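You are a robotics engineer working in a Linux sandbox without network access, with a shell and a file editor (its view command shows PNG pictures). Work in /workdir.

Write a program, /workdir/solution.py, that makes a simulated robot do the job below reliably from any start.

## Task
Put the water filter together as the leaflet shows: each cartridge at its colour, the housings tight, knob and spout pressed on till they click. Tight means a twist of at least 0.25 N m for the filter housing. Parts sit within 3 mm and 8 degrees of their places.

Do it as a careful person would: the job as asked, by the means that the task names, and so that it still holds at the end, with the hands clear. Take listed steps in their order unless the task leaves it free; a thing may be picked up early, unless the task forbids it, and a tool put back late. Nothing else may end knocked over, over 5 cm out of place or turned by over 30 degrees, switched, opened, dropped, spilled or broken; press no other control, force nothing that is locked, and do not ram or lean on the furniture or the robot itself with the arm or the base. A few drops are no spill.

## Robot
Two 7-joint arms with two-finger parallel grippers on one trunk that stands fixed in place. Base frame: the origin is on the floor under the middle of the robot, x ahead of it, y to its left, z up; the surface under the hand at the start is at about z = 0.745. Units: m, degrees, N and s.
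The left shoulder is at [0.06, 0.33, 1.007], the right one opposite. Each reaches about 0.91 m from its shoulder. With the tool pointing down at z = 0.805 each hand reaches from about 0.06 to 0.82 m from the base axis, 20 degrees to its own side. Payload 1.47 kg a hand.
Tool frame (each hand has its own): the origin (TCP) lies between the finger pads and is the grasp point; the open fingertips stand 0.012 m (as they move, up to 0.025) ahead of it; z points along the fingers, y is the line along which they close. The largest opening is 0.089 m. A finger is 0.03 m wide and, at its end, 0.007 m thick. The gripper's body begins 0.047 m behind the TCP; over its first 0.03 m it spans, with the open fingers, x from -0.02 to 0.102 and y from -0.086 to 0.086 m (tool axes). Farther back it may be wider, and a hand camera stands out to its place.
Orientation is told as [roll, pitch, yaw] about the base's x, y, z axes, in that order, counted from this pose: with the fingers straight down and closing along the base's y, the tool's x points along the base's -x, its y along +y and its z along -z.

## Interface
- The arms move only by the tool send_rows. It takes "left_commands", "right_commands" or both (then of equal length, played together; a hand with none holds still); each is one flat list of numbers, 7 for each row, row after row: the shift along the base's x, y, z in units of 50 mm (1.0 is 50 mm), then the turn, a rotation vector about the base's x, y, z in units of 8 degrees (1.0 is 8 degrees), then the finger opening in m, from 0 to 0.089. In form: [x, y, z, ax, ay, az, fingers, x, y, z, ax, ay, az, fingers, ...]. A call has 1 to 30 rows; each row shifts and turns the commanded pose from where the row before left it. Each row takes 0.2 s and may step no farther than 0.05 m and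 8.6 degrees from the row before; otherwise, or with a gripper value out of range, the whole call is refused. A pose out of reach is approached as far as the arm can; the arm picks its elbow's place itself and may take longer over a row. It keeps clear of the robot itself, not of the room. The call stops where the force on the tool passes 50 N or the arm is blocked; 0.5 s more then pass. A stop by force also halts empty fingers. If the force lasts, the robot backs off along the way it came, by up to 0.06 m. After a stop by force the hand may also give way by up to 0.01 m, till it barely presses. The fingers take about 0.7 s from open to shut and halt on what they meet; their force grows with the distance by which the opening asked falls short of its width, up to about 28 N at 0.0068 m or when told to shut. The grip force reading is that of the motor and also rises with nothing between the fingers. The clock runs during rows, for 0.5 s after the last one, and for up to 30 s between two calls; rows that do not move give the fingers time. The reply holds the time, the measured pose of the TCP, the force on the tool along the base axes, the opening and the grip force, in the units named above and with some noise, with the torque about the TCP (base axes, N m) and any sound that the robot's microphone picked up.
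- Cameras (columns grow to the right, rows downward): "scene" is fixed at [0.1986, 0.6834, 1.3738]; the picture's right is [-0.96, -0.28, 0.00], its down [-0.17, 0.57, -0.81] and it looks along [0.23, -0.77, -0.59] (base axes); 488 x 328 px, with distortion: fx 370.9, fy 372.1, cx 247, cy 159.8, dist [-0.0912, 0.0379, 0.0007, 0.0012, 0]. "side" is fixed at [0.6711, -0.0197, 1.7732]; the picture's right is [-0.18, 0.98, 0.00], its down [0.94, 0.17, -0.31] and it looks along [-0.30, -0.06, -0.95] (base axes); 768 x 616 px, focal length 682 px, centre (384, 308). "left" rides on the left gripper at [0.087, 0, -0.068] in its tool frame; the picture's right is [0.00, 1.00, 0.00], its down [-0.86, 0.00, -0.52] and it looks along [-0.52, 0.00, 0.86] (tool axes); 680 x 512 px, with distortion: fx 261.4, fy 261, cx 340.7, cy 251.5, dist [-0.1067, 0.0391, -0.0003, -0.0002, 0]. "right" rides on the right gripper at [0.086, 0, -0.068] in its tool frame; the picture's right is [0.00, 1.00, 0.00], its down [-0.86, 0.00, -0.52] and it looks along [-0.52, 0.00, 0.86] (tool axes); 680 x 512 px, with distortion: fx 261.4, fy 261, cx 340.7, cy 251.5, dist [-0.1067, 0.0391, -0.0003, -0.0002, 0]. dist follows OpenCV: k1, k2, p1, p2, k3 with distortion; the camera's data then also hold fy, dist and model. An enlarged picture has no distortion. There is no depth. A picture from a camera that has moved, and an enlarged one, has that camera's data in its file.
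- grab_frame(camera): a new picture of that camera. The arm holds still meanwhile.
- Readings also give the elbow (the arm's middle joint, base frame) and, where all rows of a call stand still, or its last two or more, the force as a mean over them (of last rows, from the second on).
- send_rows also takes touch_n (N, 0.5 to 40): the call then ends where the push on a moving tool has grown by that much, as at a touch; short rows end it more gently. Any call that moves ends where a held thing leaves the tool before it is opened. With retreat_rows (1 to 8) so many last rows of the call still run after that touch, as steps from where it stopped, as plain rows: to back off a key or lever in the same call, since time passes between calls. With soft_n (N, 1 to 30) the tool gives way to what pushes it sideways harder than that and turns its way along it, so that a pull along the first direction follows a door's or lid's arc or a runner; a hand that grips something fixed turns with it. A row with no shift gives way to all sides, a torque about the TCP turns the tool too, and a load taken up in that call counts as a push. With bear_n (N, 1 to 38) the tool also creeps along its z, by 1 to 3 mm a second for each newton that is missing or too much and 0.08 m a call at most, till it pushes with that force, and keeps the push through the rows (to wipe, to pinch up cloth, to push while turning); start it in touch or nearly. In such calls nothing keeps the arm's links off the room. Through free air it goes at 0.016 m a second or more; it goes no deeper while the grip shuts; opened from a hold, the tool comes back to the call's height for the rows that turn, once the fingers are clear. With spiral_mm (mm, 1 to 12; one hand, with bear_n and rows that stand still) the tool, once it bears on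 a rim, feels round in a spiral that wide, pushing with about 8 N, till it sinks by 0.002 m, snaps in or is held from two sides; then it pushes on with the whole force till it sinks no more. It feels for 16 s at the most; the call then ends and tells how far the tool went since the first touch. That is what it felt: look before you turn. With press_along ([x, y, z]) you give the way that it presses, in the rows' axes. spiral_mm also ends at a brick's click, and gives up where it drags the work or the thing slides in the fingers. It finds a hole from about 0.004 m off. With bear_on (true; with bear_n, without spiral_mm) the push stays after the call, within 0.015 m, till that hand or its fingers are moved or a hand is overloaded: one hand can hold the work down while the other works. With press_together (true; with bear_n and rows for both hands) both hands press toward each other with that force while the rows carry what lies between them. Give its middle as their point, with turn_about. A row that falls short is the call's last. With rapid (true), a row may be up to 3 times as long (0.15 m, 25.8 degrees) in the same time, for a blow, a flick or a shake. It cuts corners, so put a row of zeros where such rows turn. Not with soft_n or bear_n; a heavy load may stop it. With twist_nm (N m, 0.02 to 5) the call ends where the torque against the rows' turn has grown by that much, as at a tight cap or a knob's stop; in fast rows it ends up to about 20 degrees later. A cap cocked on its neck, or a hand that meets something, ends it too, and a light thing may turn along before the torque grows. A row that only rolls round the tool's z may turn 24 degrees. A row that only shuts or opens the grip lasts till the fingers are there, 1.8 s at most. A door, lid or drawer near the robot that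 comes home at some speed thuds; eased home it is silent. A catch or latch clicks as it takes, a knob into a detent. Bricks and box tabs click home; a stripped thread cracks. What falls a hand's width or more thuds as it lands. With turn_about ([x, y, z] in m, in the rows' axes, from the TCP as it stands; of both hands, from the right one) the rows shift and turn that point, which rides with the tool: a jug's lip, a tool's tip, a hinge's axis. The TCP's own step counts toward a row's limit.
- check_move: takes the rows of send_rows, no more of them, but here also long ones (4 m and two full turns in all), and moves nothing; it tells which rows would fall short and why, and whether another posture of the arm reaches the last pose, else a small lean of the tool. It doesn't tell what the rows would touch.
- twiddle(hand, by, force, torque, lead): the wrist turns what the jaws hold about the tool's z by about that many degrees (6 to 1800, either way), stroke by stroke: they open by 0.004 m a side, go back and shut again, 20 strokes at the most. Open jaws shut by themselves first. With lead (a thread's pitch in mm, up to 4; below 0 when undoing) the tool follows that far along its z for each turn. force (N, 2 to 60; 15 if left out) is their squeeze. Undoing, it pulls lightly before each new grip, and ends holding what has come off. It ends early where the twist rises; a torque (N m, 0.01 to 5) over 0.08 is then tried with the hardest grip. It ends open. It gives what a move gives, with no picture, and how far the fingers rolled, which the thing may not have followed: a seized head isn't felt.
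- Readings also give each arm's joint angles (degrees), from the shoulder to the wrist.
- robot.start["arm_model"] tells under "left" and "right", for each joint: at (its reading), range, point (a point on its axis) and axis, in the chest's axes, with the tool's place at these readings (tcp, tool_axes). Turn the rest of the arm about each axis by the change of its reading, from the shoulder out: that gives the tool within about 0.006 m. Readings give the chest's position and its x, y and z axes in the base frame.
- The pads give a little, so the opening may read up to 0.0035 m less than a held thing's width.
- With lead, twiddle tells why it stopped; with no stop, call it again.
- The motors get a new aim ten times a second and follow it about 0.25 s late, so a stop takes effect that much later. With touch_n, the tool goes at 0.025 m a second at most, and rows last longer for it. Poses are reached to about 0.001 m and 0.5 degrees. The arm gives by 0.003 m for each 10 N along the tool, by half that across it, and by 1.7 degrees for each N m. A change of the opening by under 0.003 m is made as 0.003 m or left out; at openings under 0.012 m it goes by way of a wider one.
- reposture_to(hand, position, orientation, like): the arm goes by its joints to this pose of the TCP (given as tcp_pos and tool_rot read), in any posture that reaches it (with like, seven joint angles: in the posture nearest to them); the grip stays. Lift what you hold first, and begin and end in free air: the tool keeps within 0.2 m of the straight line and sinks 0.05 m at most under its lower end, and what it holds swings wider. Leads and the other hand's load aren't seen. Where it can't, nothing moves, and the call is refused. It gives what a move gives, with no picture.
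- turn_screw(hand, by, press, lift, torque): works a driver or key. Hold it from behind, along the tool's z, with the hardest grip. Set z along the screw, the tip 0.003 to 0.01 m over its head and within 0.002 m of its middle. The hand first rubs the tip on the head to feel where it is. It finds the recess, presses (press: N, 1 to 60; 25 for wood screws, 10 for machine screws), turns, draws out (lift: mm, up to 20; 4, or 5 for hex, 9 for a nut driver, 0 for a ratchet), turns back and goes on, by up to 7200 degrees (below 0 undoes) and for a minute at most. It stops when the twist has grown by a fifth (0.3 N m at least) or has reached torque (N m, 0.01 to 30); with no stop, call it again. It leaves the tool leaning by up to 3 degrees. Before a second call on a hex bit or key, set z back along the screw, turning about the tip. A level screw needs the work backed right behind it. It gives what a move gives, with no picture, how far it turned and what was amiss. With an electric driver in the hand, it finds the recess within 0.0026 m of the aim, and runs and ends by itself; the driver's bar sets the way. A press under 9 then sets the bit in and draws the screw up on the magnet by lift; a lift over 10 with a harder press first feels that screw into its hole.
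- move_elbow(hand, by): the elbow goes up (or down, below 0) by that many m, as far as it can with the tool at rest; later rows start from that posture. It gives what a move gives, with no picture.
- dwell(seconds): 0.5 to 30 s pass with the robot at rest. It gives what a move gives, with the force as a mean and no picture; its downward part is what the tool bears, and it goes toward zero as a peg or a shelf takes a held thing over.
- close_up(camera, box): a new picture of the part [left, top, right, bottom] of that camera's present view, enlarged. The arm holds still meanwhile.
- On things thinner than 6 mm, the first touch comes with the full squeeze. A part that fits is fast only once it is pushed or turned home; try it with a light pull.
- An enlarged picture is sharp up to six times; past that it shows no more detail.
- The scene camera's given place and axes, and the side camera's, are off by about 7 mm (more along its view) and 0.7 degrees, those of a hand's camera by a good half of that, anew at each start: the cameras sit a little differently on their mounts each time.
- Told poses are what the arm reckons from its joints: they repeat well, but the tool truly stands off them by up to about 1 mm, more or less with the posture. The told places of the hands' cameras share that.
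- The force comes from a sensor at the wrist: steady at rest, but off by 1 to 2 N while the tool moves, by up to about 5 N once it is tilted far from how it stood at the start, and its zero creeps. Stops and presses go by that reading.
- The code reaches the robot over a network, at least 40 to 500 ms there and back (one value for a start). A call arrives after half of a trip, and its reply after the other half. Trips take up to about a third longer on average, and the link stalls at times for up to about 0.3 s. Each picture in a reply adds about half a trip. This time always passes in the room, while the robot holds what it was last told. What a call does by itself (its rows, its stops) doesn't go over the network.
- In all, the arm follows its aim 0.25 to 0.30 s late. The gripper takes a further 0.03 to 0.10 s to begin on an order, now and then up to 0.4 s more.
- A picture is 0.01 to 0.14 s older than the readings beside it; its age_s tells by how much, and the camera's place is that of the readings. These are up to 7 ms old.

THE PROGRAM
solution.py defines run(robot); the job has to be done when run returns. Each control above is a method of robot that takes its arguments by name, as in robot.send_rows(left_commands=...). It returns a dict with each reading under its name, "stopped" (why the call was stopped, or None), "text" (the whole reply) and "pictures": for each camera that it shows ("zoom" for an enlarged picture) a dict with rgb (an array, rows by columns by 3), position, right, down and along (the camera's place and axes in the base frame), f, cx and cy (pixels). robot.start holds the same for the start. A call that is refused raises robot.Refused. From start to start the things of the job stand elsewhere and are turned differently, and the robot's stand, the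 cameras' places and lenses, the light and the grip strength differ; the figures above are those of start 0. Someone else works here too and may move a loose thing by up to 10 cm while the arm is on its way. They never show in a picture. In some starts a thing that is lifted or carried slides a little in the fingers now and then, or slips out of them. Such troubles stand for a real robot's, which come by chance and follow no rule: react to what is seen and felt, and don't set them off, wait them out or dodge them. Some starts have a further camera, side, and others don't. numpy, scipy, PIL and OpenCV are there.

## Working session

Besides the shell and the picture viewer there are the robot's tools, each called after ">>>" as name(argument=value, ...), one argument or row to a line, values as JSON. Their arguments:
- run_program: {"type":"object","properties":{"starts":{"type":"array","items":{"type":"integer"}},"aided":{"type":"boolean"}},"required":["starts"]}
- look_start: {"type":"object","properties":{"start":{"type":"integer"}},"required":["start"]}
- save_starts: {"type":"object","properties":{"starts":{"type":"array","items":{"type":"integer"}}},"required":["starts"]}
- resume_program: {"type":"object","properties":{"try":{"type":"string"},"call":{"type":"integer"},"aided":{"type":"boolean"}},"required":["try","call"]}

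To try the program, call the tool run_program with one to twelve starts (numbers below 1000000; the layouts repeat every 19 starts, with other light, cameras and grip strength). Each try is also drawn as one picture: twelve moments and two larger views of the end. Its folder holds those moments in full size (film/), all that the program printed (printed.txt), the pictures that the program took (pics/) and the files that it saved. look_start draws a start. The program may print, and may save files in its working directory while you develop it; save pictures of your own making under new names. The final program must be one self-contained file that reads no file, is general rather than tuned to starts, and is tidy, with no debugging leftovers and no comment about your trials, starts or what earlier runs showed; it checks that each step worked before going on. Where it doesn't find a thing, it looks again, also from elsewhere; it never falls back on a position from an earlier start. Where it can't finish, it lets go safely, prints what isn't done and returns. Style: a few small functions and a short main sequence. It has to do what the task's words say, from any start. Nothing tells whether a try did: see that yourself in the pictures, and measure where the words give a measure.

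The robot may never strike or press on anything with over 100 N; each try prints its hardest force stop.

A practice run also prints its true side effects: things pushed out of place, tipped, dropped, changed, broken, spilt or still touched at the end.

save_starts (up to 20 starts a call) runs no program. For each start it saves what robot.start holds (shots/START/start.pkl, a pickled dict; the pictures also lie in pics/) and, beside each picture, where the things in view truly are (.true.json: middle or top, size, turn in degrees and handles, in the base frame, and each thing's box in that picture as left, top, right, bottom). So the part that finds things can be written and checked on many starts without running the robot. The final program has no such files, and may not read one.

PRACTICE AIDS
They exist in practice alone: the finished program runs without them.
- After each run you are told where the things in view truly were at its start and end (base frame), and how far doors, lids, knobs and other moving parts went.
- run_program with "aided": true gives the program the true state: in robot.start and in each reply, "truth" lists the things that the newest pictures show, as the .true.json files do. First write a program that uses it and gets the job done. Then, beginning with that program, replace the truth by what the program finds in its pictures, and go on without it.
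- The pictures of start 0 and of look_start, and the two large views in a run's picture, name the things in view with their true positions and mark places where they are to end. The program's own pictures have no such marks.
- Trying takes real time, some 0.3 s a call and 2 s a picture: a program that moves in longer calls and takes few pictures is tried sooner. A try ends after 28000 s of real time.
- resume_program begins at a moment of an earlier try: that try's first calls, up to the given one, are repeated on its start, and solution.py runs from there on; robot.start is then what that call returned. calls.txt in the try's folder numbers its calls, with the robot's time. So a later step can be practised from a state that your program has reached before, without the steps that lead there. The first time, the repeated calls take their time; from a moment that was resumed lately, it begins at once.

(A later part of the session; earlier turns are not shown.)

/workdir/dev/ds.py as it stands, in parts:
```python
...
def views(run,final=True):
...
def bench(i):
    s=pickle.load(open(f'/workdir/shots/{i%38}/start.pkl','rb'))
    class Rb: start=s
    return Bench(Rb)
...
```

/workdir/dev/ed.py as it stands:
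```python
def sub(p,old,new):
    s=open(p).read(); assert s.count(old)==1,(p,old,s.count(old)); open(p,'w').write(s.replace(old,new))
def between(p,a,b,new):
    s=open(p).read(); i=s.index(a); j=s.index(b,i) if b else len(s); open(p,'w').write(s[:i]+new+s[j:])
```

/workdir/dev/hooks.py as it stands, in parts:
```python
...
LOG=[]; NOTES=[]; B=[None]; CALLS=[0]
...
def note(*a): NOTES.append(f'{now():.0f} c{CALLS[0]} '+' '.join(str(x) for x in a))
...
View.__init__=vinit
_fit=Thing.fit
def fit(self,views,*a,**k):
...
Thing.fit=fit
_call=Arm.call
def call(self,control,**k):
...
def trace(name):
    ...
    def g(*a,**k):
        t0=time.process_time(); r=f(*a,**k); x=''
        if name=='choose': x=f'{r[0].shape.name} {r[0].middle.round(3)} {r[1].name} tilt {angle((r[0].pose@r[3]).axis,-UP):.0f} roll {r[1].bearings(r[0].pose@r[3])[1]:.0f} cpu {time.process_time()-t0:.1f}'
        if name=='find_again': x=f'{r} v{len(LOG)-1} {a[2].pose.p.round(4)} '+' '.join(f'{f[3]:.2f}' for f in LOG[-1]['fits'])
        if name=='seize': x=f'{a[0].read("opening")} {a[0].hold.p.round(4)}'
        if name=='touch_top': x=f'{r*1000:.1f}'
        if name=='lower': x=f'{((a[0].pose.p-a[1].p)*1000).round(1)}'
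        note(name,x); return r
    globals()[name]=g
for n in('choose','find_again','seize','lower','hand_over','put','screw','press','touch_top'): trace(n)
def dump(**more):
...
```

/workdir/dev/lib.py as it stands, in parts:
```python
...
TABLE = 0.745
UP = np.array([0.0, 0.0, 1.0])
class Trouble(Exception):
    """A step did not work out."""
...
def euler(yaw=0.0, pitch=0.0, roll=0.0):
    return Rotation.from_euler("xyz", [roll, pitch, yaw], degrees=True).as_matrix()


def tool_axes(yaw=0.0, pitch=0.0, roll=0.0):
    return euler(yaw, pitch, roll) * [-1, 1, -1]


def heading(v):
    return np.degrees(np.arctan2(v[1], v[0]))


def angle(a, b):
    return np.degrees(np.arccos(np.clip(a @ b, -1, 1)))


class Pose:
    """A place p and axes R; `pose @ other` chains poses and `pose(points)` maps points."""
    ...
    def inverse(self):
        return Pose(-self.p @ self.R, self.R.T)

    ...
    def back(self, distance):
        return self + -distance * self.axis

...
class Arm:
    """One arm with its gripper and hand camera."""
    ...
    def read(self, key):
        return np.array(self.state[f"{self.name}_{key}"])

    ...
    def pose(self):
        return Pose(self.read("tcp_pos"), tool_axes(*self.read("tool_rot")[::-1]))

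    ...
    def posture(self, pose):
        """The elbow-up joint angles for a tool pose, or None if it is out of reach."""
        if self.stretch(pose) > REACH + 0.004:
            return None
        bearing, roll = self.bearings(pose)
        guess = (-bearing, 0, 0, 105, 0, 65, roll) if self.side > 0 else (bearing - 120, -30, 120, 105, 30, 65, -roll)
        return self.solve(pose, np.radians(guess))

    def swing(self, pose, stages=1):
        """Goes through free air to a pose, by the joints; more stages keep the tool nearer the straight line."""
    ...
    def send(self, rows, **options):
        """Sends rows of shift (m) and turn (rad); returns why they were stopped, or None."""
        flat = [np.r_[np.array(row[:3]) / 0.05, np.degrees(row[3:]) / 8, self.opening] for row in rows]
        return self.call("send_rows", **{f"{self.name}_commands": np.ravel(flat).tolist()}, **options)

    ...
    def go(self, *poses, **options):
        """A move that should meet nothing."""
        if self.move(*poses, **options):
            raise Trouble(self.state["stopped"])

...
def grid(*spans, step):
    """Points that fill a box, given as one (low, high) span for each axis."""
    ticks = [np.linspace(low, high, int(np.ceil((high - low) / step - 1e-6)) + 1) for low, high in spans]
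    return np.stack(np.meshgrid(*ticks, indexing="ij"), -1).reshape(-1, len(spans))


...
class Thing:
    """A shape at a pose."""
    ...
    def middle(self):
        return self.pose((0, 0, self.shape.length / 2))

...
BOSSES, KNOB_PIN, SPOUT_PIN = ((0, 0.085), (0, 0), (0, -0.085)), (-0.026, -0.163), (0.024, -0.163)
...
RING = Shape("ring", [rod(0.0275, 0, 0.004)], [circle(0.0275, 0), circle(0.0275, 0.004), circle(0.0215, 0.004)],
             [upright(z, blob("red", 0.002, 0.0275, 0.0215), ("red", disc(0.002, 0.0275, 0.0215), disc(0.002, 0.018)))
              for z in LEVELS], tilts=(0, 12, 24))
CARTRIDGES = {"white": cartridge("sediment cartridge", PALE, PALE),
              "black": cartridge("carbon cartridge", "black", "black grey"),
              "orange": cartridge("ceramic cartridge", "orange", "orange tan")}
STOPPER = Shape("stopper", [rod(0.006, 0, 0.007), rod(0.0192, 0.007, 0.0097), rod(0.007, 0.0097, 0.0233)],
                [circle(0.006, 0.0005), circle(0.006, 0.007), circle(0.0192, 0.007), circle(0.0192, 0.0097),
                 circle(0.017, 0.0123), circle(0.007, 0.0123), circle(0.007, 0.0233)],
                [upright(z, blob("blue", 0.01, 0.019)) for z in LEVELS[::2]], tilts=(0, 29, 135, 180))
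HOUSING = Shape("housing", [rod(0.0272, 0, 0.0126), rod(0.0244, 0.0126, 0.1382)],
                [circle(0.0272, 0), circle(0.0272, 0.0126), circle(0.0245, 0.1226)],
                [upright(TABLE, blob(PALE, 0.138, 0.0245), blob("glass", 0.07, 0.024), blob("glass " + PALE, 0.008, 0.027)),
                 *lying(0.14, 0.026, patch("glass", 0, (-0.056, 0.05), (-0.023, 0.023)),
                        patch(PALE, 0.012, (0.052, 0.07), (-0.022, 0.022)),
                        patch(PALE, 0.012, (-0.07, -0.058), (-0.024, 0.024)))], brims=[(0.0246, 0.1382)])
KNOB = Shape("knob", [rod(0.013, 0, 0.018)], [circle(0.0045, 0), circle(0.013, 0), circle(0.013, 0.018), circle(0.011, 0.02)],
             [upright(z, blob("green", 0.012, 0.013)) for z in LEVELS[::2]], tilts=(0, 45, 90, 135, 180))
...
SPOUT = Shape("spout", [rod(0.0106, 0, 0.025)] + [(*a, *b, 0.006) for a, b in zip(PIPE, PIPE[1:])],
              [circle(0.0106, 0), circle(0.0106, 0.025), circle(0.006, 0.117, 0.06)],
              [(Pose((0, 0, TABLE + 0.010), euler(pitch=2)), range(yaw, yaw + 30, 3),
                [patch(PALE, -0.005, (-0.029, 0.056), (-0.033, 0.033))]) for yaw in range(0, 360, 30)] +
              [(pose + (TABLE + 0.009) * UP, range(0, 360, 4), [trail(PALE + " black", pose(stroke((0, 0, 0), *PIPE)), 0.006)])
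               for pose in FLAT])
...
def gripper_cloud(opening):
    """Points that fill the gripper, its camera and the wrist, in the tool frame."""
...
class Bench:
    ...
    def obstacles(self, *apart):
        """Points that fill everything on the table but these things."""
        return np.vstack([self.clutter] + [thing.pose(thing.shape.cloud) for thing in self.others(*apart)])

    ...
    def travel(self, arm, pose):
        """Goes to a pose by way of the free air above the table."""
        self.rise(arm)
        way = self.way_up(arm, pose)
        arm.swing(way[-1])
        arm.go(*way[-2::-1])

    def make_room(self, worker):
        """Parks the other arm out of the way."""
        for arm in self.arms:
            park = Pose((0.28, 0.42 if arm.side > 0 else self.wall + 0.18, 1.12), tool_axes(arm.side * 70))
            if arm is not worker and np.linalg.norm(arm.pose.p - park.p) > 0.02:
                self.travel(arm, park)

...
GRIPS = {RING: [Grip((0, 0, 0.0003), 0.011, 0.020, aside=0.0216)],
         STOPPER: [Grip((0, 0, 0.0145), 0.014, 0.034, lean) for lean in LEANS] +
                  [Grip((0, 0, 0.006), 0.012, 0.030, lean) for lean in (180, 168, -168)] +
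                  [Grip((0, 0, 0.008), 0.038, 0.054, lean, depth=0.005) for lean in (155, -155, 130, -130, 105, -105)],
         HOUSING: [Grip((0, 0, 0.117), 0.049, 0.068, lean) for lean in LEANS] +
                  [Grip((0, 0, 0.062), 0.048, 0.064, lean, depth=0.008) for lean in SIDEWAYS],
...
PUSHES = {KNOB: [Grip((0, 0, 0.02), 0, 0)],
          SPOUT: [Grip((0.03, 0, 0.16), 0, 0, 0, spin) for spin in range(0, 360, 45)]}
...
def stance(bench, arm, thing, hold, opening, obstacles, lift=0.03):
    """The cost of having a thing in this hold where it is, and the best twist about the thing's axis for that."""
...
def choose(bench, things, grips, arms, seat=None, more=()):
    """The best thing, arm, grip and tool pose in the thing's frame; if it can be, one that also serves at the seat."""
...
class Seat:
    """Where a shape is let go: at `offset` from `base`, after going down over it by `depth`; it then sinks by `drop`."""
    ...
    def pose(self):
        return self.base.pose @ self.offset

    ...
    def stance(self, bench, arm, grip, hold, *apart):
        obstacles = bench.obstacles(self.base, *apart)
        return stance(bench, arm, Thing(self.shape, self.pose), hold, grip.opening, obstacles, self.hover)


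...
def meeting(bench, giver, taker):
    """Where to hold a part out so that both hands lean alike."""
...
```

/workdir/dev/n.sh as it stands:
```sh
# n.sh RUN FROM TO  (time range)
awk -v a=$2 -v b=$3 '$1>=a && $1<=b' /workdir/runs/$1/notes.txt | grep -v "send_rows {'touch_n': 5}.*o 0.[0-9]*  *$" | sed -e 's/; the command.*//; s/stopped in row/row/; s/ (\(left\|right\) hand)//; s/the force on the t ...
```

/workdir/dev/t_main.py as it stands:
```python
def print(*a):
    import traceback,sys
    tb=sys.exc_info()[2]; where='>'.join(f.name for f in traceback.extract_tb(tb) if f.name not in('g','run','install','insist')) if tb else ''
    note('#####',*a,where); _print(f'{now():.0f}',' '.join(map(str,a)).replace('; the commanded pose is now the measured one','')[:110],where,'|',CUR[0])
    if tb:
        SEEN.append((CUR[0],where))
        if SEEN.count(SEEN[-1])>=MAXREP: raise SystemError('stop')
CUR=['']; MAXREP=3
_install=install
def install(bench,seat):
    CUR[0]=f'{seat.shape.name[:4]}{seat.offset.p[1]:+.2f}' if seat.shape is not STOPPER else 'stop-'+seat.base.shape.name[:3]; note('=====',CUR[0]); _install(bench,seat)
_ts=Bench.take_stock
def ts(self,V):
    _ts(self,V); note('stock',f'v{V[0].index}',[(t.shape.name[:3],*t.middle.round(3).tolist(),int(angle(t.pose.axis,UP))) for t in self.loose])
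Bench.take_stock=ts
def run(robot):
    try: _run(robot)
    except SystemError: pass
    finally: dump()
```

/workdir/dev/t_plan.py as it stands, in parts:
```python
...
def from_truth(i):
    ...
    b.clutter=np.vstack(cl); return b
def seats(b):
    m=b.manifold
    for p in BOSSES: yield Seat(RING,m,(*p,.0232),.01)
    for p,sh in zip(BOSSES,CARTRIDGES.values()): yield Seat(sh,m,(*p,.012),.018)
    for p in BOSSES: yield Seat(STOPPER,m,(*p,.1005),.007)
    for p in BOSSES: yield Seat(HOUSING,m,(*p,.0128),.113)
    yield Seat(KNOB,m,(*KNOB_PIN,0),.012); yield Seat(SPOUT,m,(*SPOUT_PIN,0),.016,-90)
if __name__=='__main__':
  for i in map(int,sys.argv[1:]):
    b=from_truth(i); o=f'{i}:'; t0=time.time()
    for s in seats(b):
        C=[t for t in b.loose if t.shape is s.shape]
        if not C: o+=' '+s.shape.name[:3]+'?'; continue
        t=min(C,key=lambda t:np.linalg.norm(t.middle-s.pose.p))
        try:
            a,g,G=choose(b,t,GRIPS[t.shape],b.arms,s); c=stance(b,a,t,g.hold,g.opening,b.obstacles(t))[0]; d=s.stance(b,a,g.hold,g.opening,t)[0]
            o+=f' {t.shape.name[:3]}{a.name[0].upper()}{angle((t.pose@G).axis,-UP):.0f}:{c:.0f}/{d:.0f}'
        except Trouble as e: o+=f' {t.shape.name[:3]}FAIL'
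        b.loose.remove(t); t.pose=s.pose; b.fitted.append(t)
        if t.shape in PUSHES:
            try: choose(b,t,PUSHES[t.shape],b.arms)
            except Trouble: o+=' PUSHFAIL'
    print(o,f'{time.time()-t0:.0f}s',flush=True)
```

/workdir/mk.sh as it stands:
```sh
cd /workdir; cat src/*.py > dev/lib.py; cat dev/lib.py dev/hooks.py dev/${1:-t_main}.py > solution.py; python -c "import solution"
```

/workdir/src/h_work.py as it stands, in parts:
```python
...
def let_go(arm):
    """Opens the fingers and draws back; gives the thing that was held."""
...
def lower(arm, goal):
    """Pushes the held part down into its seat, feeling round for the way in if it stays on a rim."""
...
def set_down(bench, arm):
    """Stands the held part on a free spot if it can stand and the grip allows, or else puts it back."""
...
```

```bash
cd /workdir/dev && python - <<'E'
from ed import *
p='t_main.py'
sub(p,'''def install(bench,seat):''','''def install(bench,attempt,seat):''')
sub(p,'_install(bench,seat)','_install(bench,attempt,seat)')
sub(p,'''def ts(self,V):
    _ts(self,V);''','''def ts(self,V,*a):
    _ts(self,V,*a);''')
p='hooks.py'
between(p,'_fit=Thing.fit','_call=Arm.call','''def logged(f):
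    def fit(self,views,*a,**k):
        import sys; who=sys._getframe(1).f_code.co_name
        p0=self.pose; t0=time.process_time(); s=f(self,views,*a,**k)
        if who not in('<listcomp>','likely','attempt','leaflet_clouds') and len(views)<3:
            for v in views: LOG[v.index]['fits'].append((self.shape.name,(p0.p,p0.R),(self.pose.p,self.pose.R),s))
            note('  fit',who,f'v{views[0].index}',self.shape.name[:9],f'{s:.2f}','d',((self.pose.p-p0.p)*1000).round(1),'r',Rotation.from_matrix(self.pose.R@p0.R.T).as_rotvec(degrees=True).round(1),'at',self.pose.p.round(4),f'tilt {angle(self.pose.axis,UP):.0f}')
        return s
    return fit
Thing.fit=logged(Thing.fit); Thing.search=logged(Thing.search)
''')
s=open(p).read()
s=s.replace("""        if name=='find_again': x=f'{r} v{len(LOG)-1} {a[2].pose.p.round(4)} '+' '.join(f'{f[3]:.2f}' for f in LOG[-1]['fits'])\n""","").replace("'find_again',","")
open(p,'w').write(s)
between('t_plan.py','def seats(b):',None,'''def seats(b):
    m=b.manifold; C=[Seat(sh,m,(*p,.012),.018) for p,sh in zip(BOSSES,CARTRIDGES.values())]
    return [*(Seat(RING,m,(*p,.0232),.008,drop=.0232) for p in BOSSES),*C,*(Seat(STOPPER,s.part,(0,0,.088),.007) for s in C),
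        *(Seat(HOUSING,m,(*p,.0128),.113) for p in BOSSES),Seat(KNOB,m,(*KNOB_PIN,0),.012),Seat(SPOUT,m,(*SPOUT_PIN,0),.016,yaw=-90)]
def plan(b,C,s):
    t,a,g,G=choose(b,C,GRIPS[s.shape],b.arms,s); c=stance(b,a,t,g.hold,g.opening,b.obstacles(t))[0]
    o=f' {t.shape.name[:3]}{a.name[0].upper()}{angle((t.pose@G).axis,-UP):.0f}:{c:.0f}'; b.loose.remove(t)
    if not g.from_top:
        a.held,a.hold,a.style=t,G.inverse(),g; k=b.arms[a is b.arms[0]]; t.pose=meeting(b,a,k); offer=t.pose@G; a.held=None
        j=a.posture(offer); o+=f'>g{GRIPS[s.shape].index(g)}'+('' if j is not None else 'NOPOSE')
        try: _,a,g,G=choose(b,[t],[x for x in GRIPS[s.shape] if x.from_top],[k],s,[offer(gripper_cloud(w)) for w in(g.width,g.opening)])
        except Trouble: return o+'TAKEFAIL'
        j2=a.posture((t.pose@G).back(.18)); o+=f't{GRIPS[s.shape].index(g)}'+('' if j2 is not None else 'NOPOSE')
        if VERB: print(o,np.degrees(j).round() if j is not None else j,np.degrees(j2).round() if j2 is not None else j2)
    return o+f'/{s.stance(b,a,g,g.hold)[0]:.0f}'
VERB=False
if __name__=='__main__':
  for i in map(int,sys.argv[1:]):
    b=from_truth(i); o=f'{i}:'; t0=time.time()
    for s in seats(b):
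        C=[t for t in b.loose if t.shape is s.shape]
        if not C: o+=' '+s.shape.name[:3]+'?'; b.fitted.append(s.part); continue
        try: o+=plan(b,C,s)
        except Trouble as e: o+=f' {s.shape.name[:3]}FAIL'
        s.part.pose=s.pose+-s.drop*UP; b.fitted.append(s.part)
        if s.shape in PUSHES or s.shape is HOUSING:
            try: choose(b,[s.part],PUSHES.get(s.shape,GRIPS[HOUSING][:1]),b.arms)
            except Trouble: o+=' PUSHFAIL'
    print(o,f'{time.time()-t0:.0f}s',flush=True)
''')
E
cd ..; sh mk.sh; cd dev; export OMP_NUM_THREADS=1 OPENBLAS_NUM_THREADS=1; (timeout 550 python t_plan.py 0 1 2 3 4 5 6 7 8 9 > /tmp/p1.txt 2>&1 &  timeout 550 python t_plan.py 10 11 12 13 14 15 16 17 18 > /tmp/p2.txt 2>&1; wait); cat /tmp/p1.txt /tmp/p2.txt
```

```text
0: rinR0:0/0 rinR0:0/0 rinR0:0/0 sedL0:0/0 carL0:0/0 cerR0:0/0 stoR0:0/0 stoL0:0/0 stoL0:0/0 houR0:0/0 houR0:0/0 houR0:0>g6t0/0 knoR12:1/3 spoR2:0/2 19s
1: rinL0:0/0 rinL0:0/0 rinR0:0/0 sedL0:0/0 carL0:0/0 cerL0:0/0 stoL0:0/0 stoL0:1/0 stoL0:1/0 houR0:0>g5t0/0 houR10:3>g6t0/0 houR0:1>g5t0/1 knoR12:1/3 spoR2:2/2 22s
2: rinL0:0/0 rinL0:0/0 rinR0:0/0 sedL0:1/0 carL0:0/0 cerL0:0/0 stoL0:0/0 stoL0:0/0 stoL12:1/1 houR0:0>g6t0/0 houR0:0>g6t0/0 houR15:2>g10t2/1 knoR12:1/3 spoR24:3/4 21s
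3: rinL0:0/0 rinL0:0/0 rinR0:0/0 sedL0:1/0 carL0:0/0 cerL0:0/0 stoL0:0/0 stoL12:2/1 stoL0:6/0 houR0:0>g6t0/0 houR0:5>g5t0/0 houR0:1>g6t0/1 knoL12:1/3 spoR12:1/3 29s
4: rinL0:0/0 rinR0:0/0 rinR0:0/0 sedL0:1/0 carL12:2/1 cerL0:0/0 stoL0:0/0 stoL0:0/0 stoL12:1/1 houR12:1/2 houR0:1>g5t0/1 houR20:2>g5t2/1 knoR12:2/3 spoR2:1/2 32s
5: rinR0:0/0 rinR0:0/0 rinR0:0/0 sedL0:0/0 carL0:0/0 cerR0:0/0 stoR0:0/0 stoR0:0/0 stoL0:0/1 houR0:0/0 houR0:1>g5t0/0 houR0:1>g6t2/1 knoR12:1/3 spoR2:0/1 25s
6: rinL0:0/0 rinR0:0/0 rinR0:0/0 sedL0:0/0 carL0:0/0 cerL0:0/0 stoL0:0/0 stoL0:0/0 stoR0:0/0 houR12:1/1 houR0:0>g5t0/0 houR0:0>g6t0/1 knoR12:5/3 spoR2:0/2 32s
7: rinL0:0/0 rinL0:0/0 rinR0:0/0 sedL0:0/0 carL0:0/0 cerL0:0/0 stoL0:0/0 stoL0:0/0 stoL0:0/0 houL0:1/0 houR0:0>g5t0/0 houR0:0>g5t0/1 knoR12:1/3 spoR12:1/3 22s
8: rinR0:0/0 rinR0:0/0 rinR0:0/0 sedL0:0/0 carL0:0/0 cerL0:0/0 stoL0:0/0 stoL0:0/0 stoL0:0/0 houR0:0>g5t0/0 houR0:1>g5t0/0 houR0:2>g6t0/1 knoL12:1/3 spoR2:1/2 20s
9: rinL0:0/0 rinL0:0/0 rinL0:0/0 sedL0:0/0 carL0:0/0 cerL0:0/0 stoL0:0/0 stoL0:0/0 stoL0:3/0 houR0:1>g5t0/0 houR0:1>g5t0/0 houR0:1>g5t0/0 knoL12:1/2 spoR2:1/2 37s
10: rinL0:0/0 rinL0:0/0 rinR0:0/0 sedL0:0/0 carL0:0/0 cerL0:0/0 stoL0:0/0 stoL0:0/0 stoR0:4/0 houR0:0>g6t0/0 houR0:2>g6t0/0 houR10:4>g5t0/1 knoR12:1/3 spoR2:0/2 32s
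11: rinR0:0/0 rinR0:0/0 rinR0:0/0 sedL0:0/0 carL0:0/0 cerL0:1/1 stoL0:0/0 stoR0:1/0 stoL12:1/1 houR12:1/1 houR0:0>g5t2/1 houR0:1>g5t4/2 knoR12:1/3 spoR2:2/2 24s
12: rinR0:0/0 rinL0:0/0 rinR0:0/0 sedL12:1/1 carL0:0/0 cerL0:0/1 stoL0:0/0 stoR0:0/0 stoR0:1/0 houR12:1/1 houR0:0>g5t2/1 houR0:0>g6t4/2 knoR12:1/3 spoR12:2/3 12s
13: rinL0:0/0 rinR0:0/0 rinR0:0/0 sedL0:1/0 carL0:0/0 cerL0:0/0 stoL0:0/0 stoL0:0/0 stoL0:0/0 houR0:0>g5t0/0 houR0:0>g6t0/0 houR0:1>g6t0/0 knoL12:1/2 spoR2:2/2 18s
14: rinL0:0/0 rinR0:0/0 rinR0:0/0 sedL0:0/0 carL0:0/0 cerL0:0/0 stoL0:0/0 stoL0:0/0 stoL0:0/0 houR0:1>g5t0/0 houR0:1>g6t0/0 houR0:1>g6t0/0 knoL12:4/2 spoR12:1/3 29s
15: rinL0:0/0 rinL0:0/0 rinL0:0/0 sedL0:0/0 carL0:0/0 cerL0:1/0 stoL0:0/0 stoL0:0/0 stoL0:1/0 houL24:2/2 houR0:1>g5t0/0 houR30:2>g5t0/1 knoR12:1/3 spoR2:1/2 21s
16: rinL0:0/0 rinR0:0/0 rinR0:0/0 sedL0:0/0 carL0:0/1 cerR12:1/1 stoL0:0/0 stoR0:1/0 stoL12:2/1 houR0:1>g5t0/1 houR0:1>g5t2/1 houR10:1>g5t4/2 knoR12:1/3 spoR12:1/3 26s
17: rinR0:0/0 rinR0:0/0 rinR0:0/0 sedL0:0/0 carL0:0/0 cerR0:0/0 stoL0:0/0 stoL0:0/0 stoR0:0/0 houR0:0>g5t0/0 houR0:1>g5t0/0 houR0:6>g5t0/1 knoR12:1/3 spoR2:0/1 31s
18: rinL0:0/0 rinL0:0/0 rinR0:0/0 sedL12:1/1 carL0:0/0 cerL0:0/0 stoL0:0/0 stoL0:1/0 stoL12:3/1 houR24:2/2 houR0:0>g5t0/0 houR0:1>g5t2/1 knoL12:1/3 spoR2:2/2 21s
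```

```bash
cd /workdir/dev && cat > t_fall.py <<'E'
import t_plan
from t_plan import *
rng=np.random.default_rng(int(sys.argv[1]))
CASES=[(STOPPER,29,6),(STOPPER,135,6),(STOPPER,180,6),(KNOB,90,12),(KNOB,180,12),(CARTRIDGES['white'],90,3),(SPOUT,90,13),(SPOUT,-90,13),(RING,0,0)]
t_plan.VERB=len(sys.argv)>3
for sh,tilt,k in CASES:
    o=f'{sh.name[:4]} {tilt}:'
    for n in range(int(sys.argv[2])):
        i=rng.integers(19); b=from_truth(i); S=seats(b)
        for s in S[:k]:
            C=[t for t in b.loose if t.shape is s.shape]
            if C: b.loose.remove(C[0])
            s.part.pose=s.pose+-s.drop*UP; b.fitted.append(s.part)
        C=[t for t in b.loose if t.shape is sh]
        if not C: continue
        t=C[rng.integers(len(C))]; c=t.middle; tree=cKDTree(b.obstacles(t))
        for _ in range(50):
            R=euler(rng.uniform(0,360),0,tilt) if sh is SPOUT else euler(rng.uniform(0,360),tilt)
            t.pose=Pose(c+rng.normal(0,.04,3),R)@Pose((0,0,-sh.length/2)); t.pose+=(TABLE-t.pose(np.vstack(sh.lines))[:,2].min())*UP
            if tree.query(t.pose(sh.cloud))[0].min()>.005 and t.middle[0]<.8: break
        m=t.middle
        try: o+=plan(b,[t],S[k])
        except Trouble: o+=f' FAIL{i}{m[:2].round(2)}'
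    print(o,flush=True)
E
export OMP_NUM_THREADS=1 OPENBLAS_NUM_THREADS=1; (timeout 550 python t_fall.py 1 8 > /tmp/p1.txt 2>&1 &  timeout 550 python t_fall.py 2 1 v > /tmp/p2.txt 2>&1; wait); cat /tmp/p1.txt /tmp/p2.txt
```

```text
stop 29: stoL19:2/1 stoL29:2/0 stoR5:6/2 stoL29:2/0 stoL29:2/0 stoL10:6/2 stoL29:2/0 stoL25:3/1
stop 135: stoL5:1>g11t0/1 stoL44:8>g6t4/2 stoL42:5>g6t2/1 stoL23:2>g8t0/1 stoL5:1>g10t4/2 stoR42:7>g7t0/0 stoL48:5>g7t0/0 stoL9:1>g11t3/3
stop 180: stoL0:0>g5t0/0 stoL0:0>g5t0/0 stoL0:0>g5t0/0 stoL0:0>g5t2/1 stoR0:0>g5t0/0 stoL25:2>g9t3/3 stoR0:1>g5t0/0 stoR0:0>g5t0/0
knob 90: knoR0:1>g15t8/5 knoL0:1>g15t8/2 knoR0:0>g15t8/3 knoR0:0>g16t8/3 knoR10:1>g15t6/3 knoR0:0>g16t8/2 knoL0:5>g16t3/2 knoR0:0>g16t8/2
knob 180: knoL0:4>g10t3/2 knoR0:0>g10t1/4 knoL0:0>g10t3/2 knoL0:0>g10t3/2 knoL0:0>g10t3/2 knoR0:0>g10t3/2 knoL0:0>g10t3/2 knoR0:0>g10t3/2
sedi 90: sedL10:7>g5t0/1 sedL10:8>g5t2/2 sedL18:2>g9t0/1 sedL10:4>g5t0/0 FAIL3[0.68 0.22] sedL0:0>g5t2/1 sedL0:0>g6t4/2 sedL0:1>g5t2/2
spou 90: spoR0:0>g10t1/3 spoL0:0>g10t1/2 spoR0:1>g10t1/3 spoR0:0>g13t5/5 spoR0:2>g10t0/inf spoR0:1>g10t9/5 spoL0:3>g10t1/2 spoR0:0>g10t9/6
spou -90: spoR0:6>g12t2/5 spoR0:1>g11t1/3 spoR0:0>g11t9/6 FAIL15[ 0.72 -0.12] spoR0:2>g15t9/6 spoR0:1>g15t2/5 spoL0:1>g12t1/2 spoR0:1>g12t6/6
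ring 0: rinL0:1/0 rinL0:0/0 rinR0:0/0 rinL0:0/0 rinR0:0/0 rinL0:0/0 rinL0:0/0 rinL0:0/0
stop 29: stoL29:2/0
 stoL16:2>g10t4 [  -7.  -12.    0.  130.   62.   91. -111.] [  1. -56.  22. 149.  78.  53.  14.]
stop 135: stoL16:2>g10t4/2
 stoR0:0>g5t0 [ -66.  -34.   75.  142.  120.  106. -116.] [ -30.   -1.    0.  133.   69.  111. -117.]
stop 180: stoR0:0>g5t0/0
 knoR0:0>g15t8 [-46. -32.  61. 123.  75.  78. -97.] [ -3.  18.   0.  61.  43. 123.  -5.]
knob 90: knoR0:0>g15t8/3
 knoR0:0>g10t3 [-65. -34.  75. 142. 120. 106. -15.] [-21.  -5.   1. 113.  58. 108. -98.]
knob 180: knoR0:0>g10t3/5
 sedL20:2>g5t2 [   3.  -22.    0.  131.   47.   74. -101.] [-26. -32.  37. 105.  53.  84.  56.]
sedi 90: sedL20:2>g5t2/2
 spoR0:1>g10t5 [-46. -32.  61. 123.  75.  78. -98.] [ -21.  -24.    0.  118.   54.  106. -105.]
spou 90: spoR0:1>g10t5/4
 spoR0:1>g12t2 [-46. -32.  61. 123.  75.  78.  82.] [  1. -11.  -0.  88.  34. 100. -82.]
spou -90: spoR0:1>g12t2/5
ring 0: rinL0:0/0
```

```bash
cd /workdir && python - <<'E'
import sys; sys.path.insert(0,'dev')
from ed import *
between('src/h_work.py','def set_down','def touch_top','''def set_down(bench, arm):
    """Stands the held part on a free spot, or else puts it back, or else lowers it onto a free spot as it hangs."""
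    part, obstacles = arm.held, bench.obstacles()
    spots = grid((bench.corner[0] + 0.08, 0.64), (bench.wall + 0.15, 0.33), (TABLE, TABLE), step=0.03)
    room = np.minimum(cKDTree(obstacles[:, :2]).query(spots[:, :2])[0], 0.11) - 0.02 * np.abs(spots[:, 1])
    spots = spots[np.argsort(-room)[:6]]
    goal = Pose(spots[0] + arm.hold(part.shape.cloud)[:, 2].max() * UP, tool_axes())
    for pose in [Pose(spot) for spot in spots if part.shape is not SPOUT] + [arm.origin]:
        _, twist = stance(bench, arm, Thing(part.shape, pose), arm.hold, arm.style.opening, obstacles)
        if twist:
            goal = pose @ twist @ arm.hold.inverse()
            break
    bench.make_room(arm)
    bench.travel(arm, goal + 0.04 * UP)
    with suppress(Trouble):
        lower(arm, goal)
    bench.loose.append(let_go(arm))


''')
E
cat > dev/t_force.py <<'E'
exec(open('/dev/null').read()) if False else None
E
(cat dev/t_main.py; cat <<'E'

# practice only: lets parts fall on purpose, to try the recovery
_take=take; DROPPED=[]; MAXREP=4
def take(bench,seat):
    arm=_take(bench,seat); sh=seat.shape; n=DROPPED.count(sh); rng=np.random.default_rng(int(abs(arm.origin.p[0])*1e6))
    if n<DROPS.get(sh.name[:3],0) and CUR[0] not in DROPPED:
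        DROPPED.extend([sh,CUR[0]]); base=arm.origin@arm.hold.inverse()
        if sh in(STOPPER,KNOB):
            bearing=heading(base.p-arm.shoulder); p=base.p*[1,1,0]+.9*UP
            arm.swing(Pose(p+.12*UP,tool_axes(bearing,-rng.uniform(45,75)))); arm.go(arm.pose+-.11*UP)
        else: arm.go(Pose(base.p+(0,0,.07)+rng.normal(0,.006,3),euler(0,*rng.normal(0,4,2))@base.R))
        arm.opening=min(.089,arm.style.opening+.01); arm.send([np.zeros(6)]*3); arm.held=None
        raise Trouble('DROPPED')
    return arm
DROPS=dict(rin=1,sed=1,sto=2,hou=1,kno=1,spo=1)
E
) > dev/t_force.py; sh mk.sh t_force
```

```text
(no output)
```

>>> run_program(
  starts=[47,52,8,13],
)

```text
start 47: the program ran to its end; ended at 742 s after 392 calls; force stops 0; side effects: none; picture: runs/029_start47/film.png
truly, at the start (base frame, m): seal ring middle [0.394, 0.177, 0.758], turned 5.0 degrees; sediment cartridge middle [0.678, 0.288, 0.792], turned 4.0 degrees; cartridge stopper middle [0.611, 0.151, 0.757], turned -123.0 degrees; seal ring middle [0.401, 0.09, 0.758], turned 5.0 degrees; carbon cartridge middle [0.522, 0.299, 0.792], turned -158.0 degrees; cartridge stopper middle [0.587, 0.361, 0.757], turned -38.0 degrees; seal ring middle [0.409, 0.004, 0.758], turned 5.0 degrees; ceramic cartridge middle [0.598, 0.276, 0.792], turned -106.0 degrees; cartridge stopper middle [0.686, 0.182, 0.757], turned -43.0 degrees; filter housing middle [0.689, -0.229, 0.771], turned 75.0 degrees; filter housing middle [0.599, -0.325, 0.771], turned 127.0 degrees; filter housing middle [0.5, -0.208, 0.771], turned 93.0 degrees; swan spout middle [0.654, -0.12, 0.835], turned -99.0 degrees; tap knob middle [0.417, -0.129, 0.755], turned 125.0 degrees; brown studded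 roller middle [0.415, 0.585, 0.76], turned -90.0 degrees; red studded roller middle [0.42, 0.66, 0.76], turned -90.0 degrees
truly, at the end (base frame, m): seal ring middle [0.525, 0.0, 0.777], turned -109.0 degrees; sediment cartridge middle [0.678, 0.191, 0.761], turned -124.0 degrees; cartridge stopper middle [0.611, 0.151, 0.757], turned -123.0 degrees; seal ring middle [0.525, 0.171, 0.777], turned 22.0 degrees; carbon cartridge middle [0.522, 0.299, 0.792], turned -158.0 degrees; cartridge stopper middle [0.587, 0.361, 0.757], turned -38.0 degrees; seal ring middle [0.525, 0.085, 0.777], turned 18.0 degrees; ceramic cartridge middle [0.598, 0.276, 0.792], turned -106.0 degrees; cartridge stopper middle [0.663, 0.158, 0.758], turned -58.0 degrees; filter housing middle [0.689, -0.229, 0.771], turned 75.0 degrees; filter housing middle [0.599, -0.325, 0.771], turned 127.0 degrees; filter housing middle [0.5, -0.208, 0.771], turned 93.0 degrees; swan spout middle [0.654, -0.12, 0.835], turned -99.0 degrees; tap knob middle [0.417, -0.129, 0.755], turned 125.0 degrees; wooden dowel middle [0.665, 0.523, 0.821], turned 0.0 degrees; wooden dowel middle [0.665, 0.577, 0.821], turned 0.0 degrees
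161 Trouble with the ring: DROPPED take | ring+0.09
424 Trouble with the sediment cartridge: DROPPED take | sedi+0.09
503 Trouble with the sediment cartridge: no hand can get at it take>take>choose | sedi+0.09
582 Trouble with the sediment cartridge: no hand can get at it take>take>choose | sedi+0.09
664 Trouble with the sediment cartridge: no hand can get at it take>take>choose | sedi+0.09
742 Trouble with the sediment cartridge: no hand can get at it take>take>choose | sedi+0.09

start 52: the program ran to its end; ended at 2482 s after 1166 calls; force stops 0; side effects: none; picture: runs/029_start52/film.png
truly, at the start (base frame, m): seal ring middle [0.399, 0.067, 0.758], turned -1.0 degrees; sediment cartridge middle [0.652, 0.172, 0.792], turned -146.0 degrees; cartridge stopper middle [0.38, 0.375, 0.757], turned 149.0 degrees; seal ring middle [0.397, -0.02, 0.758], turned -1.0 degrees; carbon cartridge middle [0.459, 0.38, 0.792], turned -58.0 degrees; cartridge stopper middle [0.662, 0.284, 0.757], turned -114.0 degrees; seal ring middle [0.395, -0.107, 0.758], turned -1.0 degrees; ceramic cartridge middle [0.5, 0.271, 0.792], turned -146.0 degrees; cartridge stopper middle [0.667, 0.448, 0.757], turned 87.0 degrees; filter housing middle [0.709, -0.207, 0.771], turned -180.0 degrees; filter housing middle [0.538, -0.336, 0.771], turned 88.0 degrees; filter housing middle [0.551, -0.223, 0.771], turned 118.0 degrees; swan spout middle [0.648, 0.017, 0.835], turned -67.0 degrees; tap knob middle [0.474, -0.135, 0.755], turned 53.0 degrees; seal rest middle [0.397, -0.02, 0.75], turned -91.0 degrees; spout stand middle [0.643, 0.031, 0.759], turned -67.0 degrees
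truly, at the end (base frame, m): seal ring middle [0.525, 0.17, 0.777], turned 25.0 degrees; sediment cartridge middle [0.525, 0.17, 0.834], turned 42.0 degrees; cartridge stopper middle [0.526, 0.17, 0.887], turned 118.0 degrees; seal ring middle [0.525, 0.085, 0.777], turned -5.0 degrees; carbon cartridge middle [0.525, 0.085, 0.834], turned -102.0 degrees; cartridge stopper middle [0.526, 0.085, 0.887], turned -147.0 degrees; seal ring middle [0.525, 0.0, 0.777], turned 117.0 degrees; ceramic cartridge middle [0.525, 0.0, 0.834], turned -175.0 degrees; cartridge stopper middle [0.526, 0.0, 0.887], turned -85.0 degrees; filter housing middle [0.525, 0.085, 0.85], turned 154.0 degrees; filter housing middle [0.525, 0.0, 0.85], turned 174.0 degrees; filter housing middle [0.525, 0.17, 0.85], turned 156.0 degrees; swan spout middle [0.548, -0.106, 0.854], turned -93.0 degrees; tap knob middle [0.499, -0.078, 0.785], turned 154.0 degrees; seal rest middle [0.397, -0.019, 0.75], turned -91.0 degrees; spout stand middle [0.642, 0.031, 0.759], turned -67.0 degrees
169 Trouble with the ring: DROPPED take | ring+0.09
405 Trouble with the ring: stopped in row 6 (right hand): the held thing left the tool put>travel>go | ring-0.09
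557 Trouble with the sediment cartridge: DROPPED take | sedi+0.09
842 Trouble with the stopper: the left arm does not reach [0.38 0.38 1.02] take>swing | stop-sed
1037 Trouble with the stopper: the left arm does not reach [0.63 0.3  1.02] take>swing | stop-car
1269 Trouble with the housing: DROPPED take | hous+0.09
2084 Trouble with the knob: the left arm does not reach [ 0.47 -0.14  1.02] take>swing | knob-0.16
2332 Trouble with the spout: DROPPED take | spou-0.16

start 8: the program ran to its end; ended at 3015 s after 1505 calls; force stops 0; side effects: none; picture: runs/029_start8/film.png
truly, at the start (base frame, m): seal ring middle [0.406, 0.135, 0.758], turned -5.0 degrees; sediment cartridge middle [0.666, 0.225, 0.792], turned 140.0 degrees; cartridge stopper middle [0.634, 0.155, 0.757], turned -107.0 degrees; seal ring middle [0.398, 0.049, 0.758], turned -5.0 degrees; carbon cartridge middle [0.554, 0.319, 0.792], turned -155.0 degrees; cartridge stopper middle [0.467, 0.268, 0.757], turned -94.0 degrees; seal ring middle [0.389, -0.038, 0.758], turned -5.0 degrees; ceramic cartridge middle [0.374, 0.264, 0.792], turned 18.0 degrees; cartridge stopper middle [0.617, 0.328, 0.757], turned -97.0 degrees; filter housing middle [0.687, -0.292, 0.771], turned 0.0 degrees; filter housing middle [0.555, -0.333, 0.771], turned 78.0 degrees; filter housing middle [0.501, -0.206, 0.771], turned -89.0 degrees; swan spout middle [0.636, -0.025, 0.835], turned -101.0 degrees; tap knob middle [0.395, -0.133, 0.755], turned -122.0 degrees; seal rest middle [0.398, 0.049, 0.75], turned -95.0 degrees; spout stand middle [0.639, -0.01, 0.759], turned -101.0 degrees
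truly, at the end (base frame, m): seal ring middle [0.526, 0.12, 0.777], turned -1.0 degrees; sediment cartridge middle [0.525, 0.12, 0.834], turned -91.0 degrees; cartridge stopper middle [0.526, -0.05, 0.887], turned -127.0 degrees; seal ring middle [0.525, 0.035, 0.777], turned -15.0 degrees; carbon cartridge middle [0.525, 0.035, 0.834], turned 174.0 degrees; cartridge stopper middle [0.525, 0.035, 0.887], turned -110.0 degrees; seal ring middle [0.525, -0.05, 0.777], turned -7.0 degrees; ceramic cartridge middle [0.525, -0.05, 0.834], turned -15.0 degrees; cartridge stopper middle [0.525, 0.12, 0.888], turned -118.0 degrees; filter housing middle [0.525, 0.035, 0.85], turned 107.0 degrees; filter housing middle [0.525, 0.12, 0.85], turned -153.0 degrees; filter housing middle [0.525, -0.05, 0.85], turned -179.0 degrees; swan spout middle [0.591, -0.1, 0.781], turned -45.0 degrees; tap knob middle [0.499, -0.128, 0.785], turned -106.0 degrees; wooden dowel middle [0.665, 0.473, 0.821], turned 0.0 degrees; leaflet middle [0.848, 0.059, 0.878], turned -91.0 degrees
163 Trouble with the ring: DROPPED take | ring+0.09
429 Trouble with the sediment cartridge: DROPPED take | sedi+0.09
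684 Trouble with the stopper: the left arm does not reach [0.62 0.33 1.02] take>swing | stop-sed
862 Trouble with the stopper: the left arm does not reach [0.47 0.27 1.02] take>swing | stop-car
1074 Trouble with the housing: DROPPED take | hous+0.09
1826 Trouble with the knob: the left arm does not reach [ 0.4  -0.13  1.02] take>swing | knob-0.16
2060 Trouble with the spout: DROPPED take | spou-0.16
2250 Trouble with the spout: it is not in sight take>take | spou-0.16
2391 Trouble with the spout: the fingers did not close on it take>take>seize | spou-0.16
2578 Trouble with the spout: it is not in sight take>take | spou-0.16
2707 Trouble with the spout: no hand can get at it take>take>choose | spou-0.16
2825 Trouble with the spout: the fingers did not close on it take>take>seize | spou-0.16
3015 Trouble with the spout: it is not in sight take>take | spou-0.16
3015 Not done: the spout and all that comes after it  | spou-0.16

start 13: the program ran to its end; ended at 2481 s after 1215 calls; force stops 0; side effects: none; picture: runs/029_start13/film.png
truly, at the start (base frame, m): seal ring middle [0.414, 0.13, 0.758], turned -7.0 degrees; sediment cartridge middle [0.714, 0.266, 0.792], turned -13.0 degrees; cartridge stopper middle [0.675, 0.192, 0.757], turned 157.0 degrees; seal ring middle [0.403, 0.044, 0.758], turned -7.0 degrees; carbon cartridge middle [0.608, 0.348, 0.792], turned 112.0 degrees; cartridge stopper middle [0.478, 0.299, 0.757], turned -30.0 degrees; seal ring middle [0.392, -0.043, 0.758], turned -7.0 degrees; ceramic cartridge middle [0.548, 0.285, 0.792], turned -15.0 degrees; cartridge stopper middle [0.432, 0.229, 0.757], turned -124.0 degrees; filter housing middle [0.562, -0.174, 0.771], turned -118.0 degrees; filter housing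 middle [0.63, -0.295, 0.771], turned 123.0 degrees; filter housing middle [0.422, -0.181, 0.771], turned 63.0 degrees; swan spout middle [0.635, -0.004, 0.835], turned -110.0 degrees; tap knob middle [0.35, -0.133, 0.755], turned -153.0 degrees; seal rest middle [0.403, 0.044, 0.75], turned -97.0 degrees; spout stand middle [0.641, 0.011, 0.759], turned -110.0 degrees
truly, at the end (base frame, m): seal ring middle [0.525, 0.0, 0.777], turned -49.0 degrees; sediment cartridge middle [0.525, 0.17, 0.834], turned -161.0 degrees; cartridge stopper middle [0.526, 0.17, 0.886], turned 149.0 degrees; seal ring middle [0.525, 0.085, 0.777], turned -9.0 degrees; carbon cartridge middle [0.525, 0.085, 0.834], turned 82.0 degrees; cartridge stopper middle [0.525, 0.084, 0.888], turned -59.0 degrees; seal ring middle [0.525, 0.17, 0.777], turned 20.0 degrees; ceramic cartridge middle [0.525, 0.0, 0.834], turned -45.0 degrees; cartridge stopper middle [0.525, 0.0, 0.887], turned -155.0 degrees; filter housing middle [0.525, 0.0, 0.85], turned 147.0 degrees; filter housing middle [0.525, 0.085, 0.85], turned 157.0 degrees; filter housing middle [0.525, 0.17, 0.85], turned -172.0 degrees; swan spout middle [0.549, -0.106, 0.854], turned -90.0 degrees; tap knob middle [0.499, -0.078, 0.785], turned 176.0 degrees; spout stand middle [0.639, 0.012, 0.759], turned -110.0 degrees; seal rest middle [0.403, 0.044, 0.75], turned -97.0 degrees
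161 Trouble with the ring: DROPPED take | ring+0.09
424 Trouble with the sediment cartridge: DROPPED take | sedi+0.09
705 Trouble with the stopper: the left arm does not reach [0.67 0.19 1.02] take>swing | stop-sed
883 Trouble with the stopper: the left arm does not reach [0.48 0.3  1.02] take>swing | stop-car
1106 Trouble with the housing: DROPPED take | hous+0.09
1863 Trouble with the knob: it found no way there; nothing moved take>take>approach>travel>swing>swing>call>call | knob-0.16
1990 Trouble with the knob: the fingers met something on the way in take>take>seize>close_in | knob-0.16
2101 Trouble with the knob: the left arm does not reach [ 0.35 -0.12  1.02] take>swing | knob-0.16
2333 Trouble with the spout: DROPPED take | spou-0.16
```

```bash
cd /workdir && sh dev/n.sh 029_start13 1835 2000 200; echo; sh dev/n.sh 029_start47 424 510 250; echo; sh dev/n.sh 029_start8 2060 2830 170 | grep -v =====; grep -n "reposture" runs/029_start13/calls.txt | sed -n '1,3p' | cut -c1-200
```

```text
1841 c902 l {'touch_n': 3} [5.253e-01 1.000e-04 9.440e-01] F [-0.7 0.1 0.1] o 0.0 row 16: TOUCH
1841 c902 touch_top -0.3
1842 c903 screw 
1842 c903 ===== knob-0.16
1842 c903 choose knob [ 0.345 -0.122 0.754] left tilt 12 roll -30 cpu 14.3
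1863 c910 ##### Trouble with the knob: it found no way there; nothing moved take>take>approach>travel>swing>swing>call>call
1863 c910 ===== knob-0.16
1919 c940 fit examine v146 knob 0.89 d [ 0.8 0.4 -0.5] r [ 0.1 -0.5 1.5] at [ 0.3457 -0.1215 0.7445] tilt 1
1935 c950 fit examine v148 spout 0.73 d [-0.2 0.4 -0.1] r [-0. 0.2 -0.1] at [0.6457 0.025 0.7563] tilt 2
1935 c950 stock v140 [('kno', 0.346, -0.122, 0.754, 0), ('spo', 0.645, 0.022, 0.833, 2)]
1935 c950 choose knob [ 0.346 -0.122 0.754] left tilt 12 roll -28 cpu 14.5
1959 c954 fit find_again v150 knob 0.83 d [-0.4 0.1 0. ] r [-0. -0. -0.1] at [ 0.3453 -0.1214 0.7451] tilt 1
1990 c963 ##### Trouble with the knob: the fingers met something on the way in take>take>seize>close_in
1992 c964 ===== knob-0.16

424 c231 ##### Trouble with the sediment cartridge: DROPPED take
427 c232 ===== sedi+0.09
484 c262 fit examine v48 spout 0.69 d [-0.2 1.7 -1.9] r [0.9 0. 0.2] at [ 0.6594 -0.0887 0.7544] tilt 2
503 c272 fit examine v50 sediment 0.93 d [ 1.1 -0.3 -0.1] r [ 1.2 -0.9 0.4] at [0.717 0.1636 0.7619] tilt 90
503 c272 stock v42 [('sto', 0.61, 0.151, 0.757, 0), ('sto', 0.662, 0.159, 0.757, 0), ('sto', 0.587, 0.361, 0.757, 0), ('hou', 0.499, -0.208, 0.771, 89), ('hou', 0.688, -0.227, 0.771, 89), ('hou', 0.597, -0.324, 0.771, 89), ('kno', 0.417, -0.129, 0.75
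503 c272 ##### Trouble with the sediment cartridge: no hand can get at it take>take>choose
503 c272 ===== sedi+0.09

2060 c1038 ##### Trouble with the spout: DROPPED take
2113 c1069 fit examine v163 spout 0.28 d [25.1 -4.7 0.3] r [-5.1 -0.2 0.6] at [0.8915 0.5313 0.7553] tilt 5
2132 c1077 fit examine v165 spout 0.35 d [-34. -16.1 -6.4] r [ -4.6 9.1 160.9] at [0.8051 0.5189 0.7486] tilt 8
2152 c1085 fit examine v167 spout 0.28 d [-102.2 12.5 7.3] r [-70.2 68.6 66.9] at [0.8242 0.5196 0.7613] tilt 3
2176 c1095 fit examine v169 spout 0.38 d [ 6.7 23.3 -2.7] r [ 10.9 12.8 176.7] at [ 0.3931 -0.0277 0.7523] tilt 9
2194 c1103 fit examine v171 spout 0.43 d [ 31.7 101.8 -3.5] r [ 71.2 74. -70.6] at [0.4205 0.0773 0.7515] tilt 94
2214 c1113 fit examine v173 spout 0.33 d [ -2.3 152.7 -0.3] r [179.7 3.7 4.5] at [0.76 0.2714 0.7537] tilt 90
2232 c1121 fit examine v175 spout 0.32 d [ 4.8 28. 1. ] r [ 1.5 -1. -178.3] at [0.4061 0.1479 0.756 ] tilt 2
2250 c1129 fit examine v177 spout 0.39 d [ 21.8 107.3 -0.6] r [50.6 92. 91.9] at [0.7791 0.1734 0.7534] tilt 1
2250 c1129 stock v157 []
2250 c1129 ##### Trouble with the spout: it is not in sight take>take
2303 c1159 fit examine v185 spout 0.29 d [ 32.7 -10.2 -0.2] r [-1.000e-01 -7.700e+00 -1.744e+02] at [0.8915 0.5301 0.7548] tilt 5
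2322 c1167 fit examine v187 spout 0.28 d [-26.5 -11.6 -3.7] r [ -0. 0.8 -92.6] at [0.8018 0.5201 0.7513] tilt 2
2341 c1175 fit examine v189 spout 0.34 d [ 7.8 -32.1 30.5] r [-10.5 -17.7 -12.9] at [0.9341 0.4779 0.7845] tilt 109
2366 c1185 fit examine v191 spout 0.47 d [-13.3 40.9 3.9] r [ 15.4 -9.7 174.1] at [ 0.3725 -0.0118 0.7589] tilt 13
2366 c1185 stock v179 [('spo', 0.385, -0.024, 0.833, 13)]
2366 c1185 choose spout [ 0.385 -0.024 0.833] right tilt 8 roll -44 cpu 0.3
2378 c1189 fit find_again v193 spout 0.40 d [4.7 1.9 0. ] r [-0. 0. -4.3] at [ 0.3772 -0.01 0.7584] tilt 13
2391 c1197 ##### Trouble with the spout: the fingers did not close on it take>take>seize
2444 c1228 fit examine v200 spout 0.42 d [43. 91.3 -5.1] r [ 64.8 60.6 -61.8] at [0.4202 0.0813 0.7533] tilt 94
2462 c1238 fit examine v202 spout 0.30 d [ 24.9 -15.9 -0.4] r [ -2.3 -1.2 -96.4] at [0.89 0.532 0.7546] tilt 2
2482 c1246 fit examine v204 spout 0.24 d [ 86.6 -27.4 4.8] r [-73.5 -69.2 76.9] at [0.9295 0.5081 0.7598] tilt 91
2500 c1254 fit examine v206 spout 0.34 d [-15.7 -15.7 0.9] r [ -1.1 -8.4 -86.3] at [0.8116 0.5152 0.7559] tilt 9
2519 c1262 fit examine v208 spout 0.38 d [-103.3 10.4 2.1] r [-63.2 71.3 45.8] at [0.8228 0.5181 0.7561] tilt 13
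2543 c1272 fit examine v210 spout 0.37 d [-16.2 -10. 0.4] r [-17.9 -8.4 -98.1] at [ 0.3703 -0.0624 0.7554] tilt 18
2560 c1282 fit examine v212 spout 0.33 d [ 5.2 29.3 0. ] r [ 0.7 -0.5 -178. ] at [0.407 0.1495 0.755 ] tilt 2
2578 c1290 fit examine v214 spout 0.40 d [ 7.3 -26.2 3.1] r [-12.9 6.6 174.3] at [0.4124 0.1197 0.7581] tilt 10
2578 c1290 stock v194 []
2578 c1290 ##### Trouble with the spout: it is not in sight take>take
2627 c1320 fit examine v222 spout 0.26 d [ 77.9 -25. 6.2] r [ 0.2 -91.4 5.2] at [0.9272 0.5076 0.7612] tilt 91
2646 c1328 fit examine v224 spout 0.27 d [-33.2 -3.9 3.7] r [ 1.3 -0.4 -118. ] at [0.7924 0.5259 0.7587] tilt 1
2665 c1336 fit examine v226 spout 0.26 d [-129.9 -0.6 2.2] r [ 1.3 178.2 -2.4] at [0.7967 0.5081 0.7562] tilt 88
2689 c1346 fit examine v228 spout 0.38 d [-8.1 41.4 3.8] r [ 12.8 -12.3 176.6] at [ 0.377 -0.0107 0.7588] tilt 13
2707 c1354 fit examine v230 spout 0.47 d [ -5.7 151.4 10.3] r [-177.2 -7.7 -1.6] at [0.7541 0.0024 0.7643] tilt 93
2707 c1354 stock v216 [('spo', 0.756, -0.074, 0.764, 92)]
2707 c1354 ##### Trouble with the spout: no hand can get at it take>take>choose
2764 c1384 fit examine v238 spout 0.45 d [-1.5 -0.6 0.7] r [-0.6 1.4 -0.3] at [0.7526 0.0019 0.7684] tilt 92
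2782 c1392 fit examine v240 spout 0.41 d [ 30. 101.6 0.8] r [ 75.6 66.9 -64. ] at [0.4188 0.0812 0.7558] tilt 94
2799 c1400 fit examine v242 spout 0.46 d [-15.5 39.4 6.3] r [ -15.8 11.9 -178. ] at [ 0.3725 -0.0087 0.7613] tilt 14
2799 c1400 stock v232 [('spo', 0.386, -0.021, 0.833, 13)]
2799 c1400 choose spout [ 0.386 -0.021 0.833] right tilt 8 roll -44 cpu 0.3
2812 c1404 fit find_again v244 spout 0.42 d [ 6. 12.7 0. ] r [ -0. -0. -11.2] at [0.3785 0.0041 0.7585] tilt 14
2825 c1412 ##### Trouble with the spout: the fingers did not close on it take>take>seize
5:5 9.7 s reposture_to
7:7 14.5 s reposture_to
11:11 17.8 s reposture_to
```

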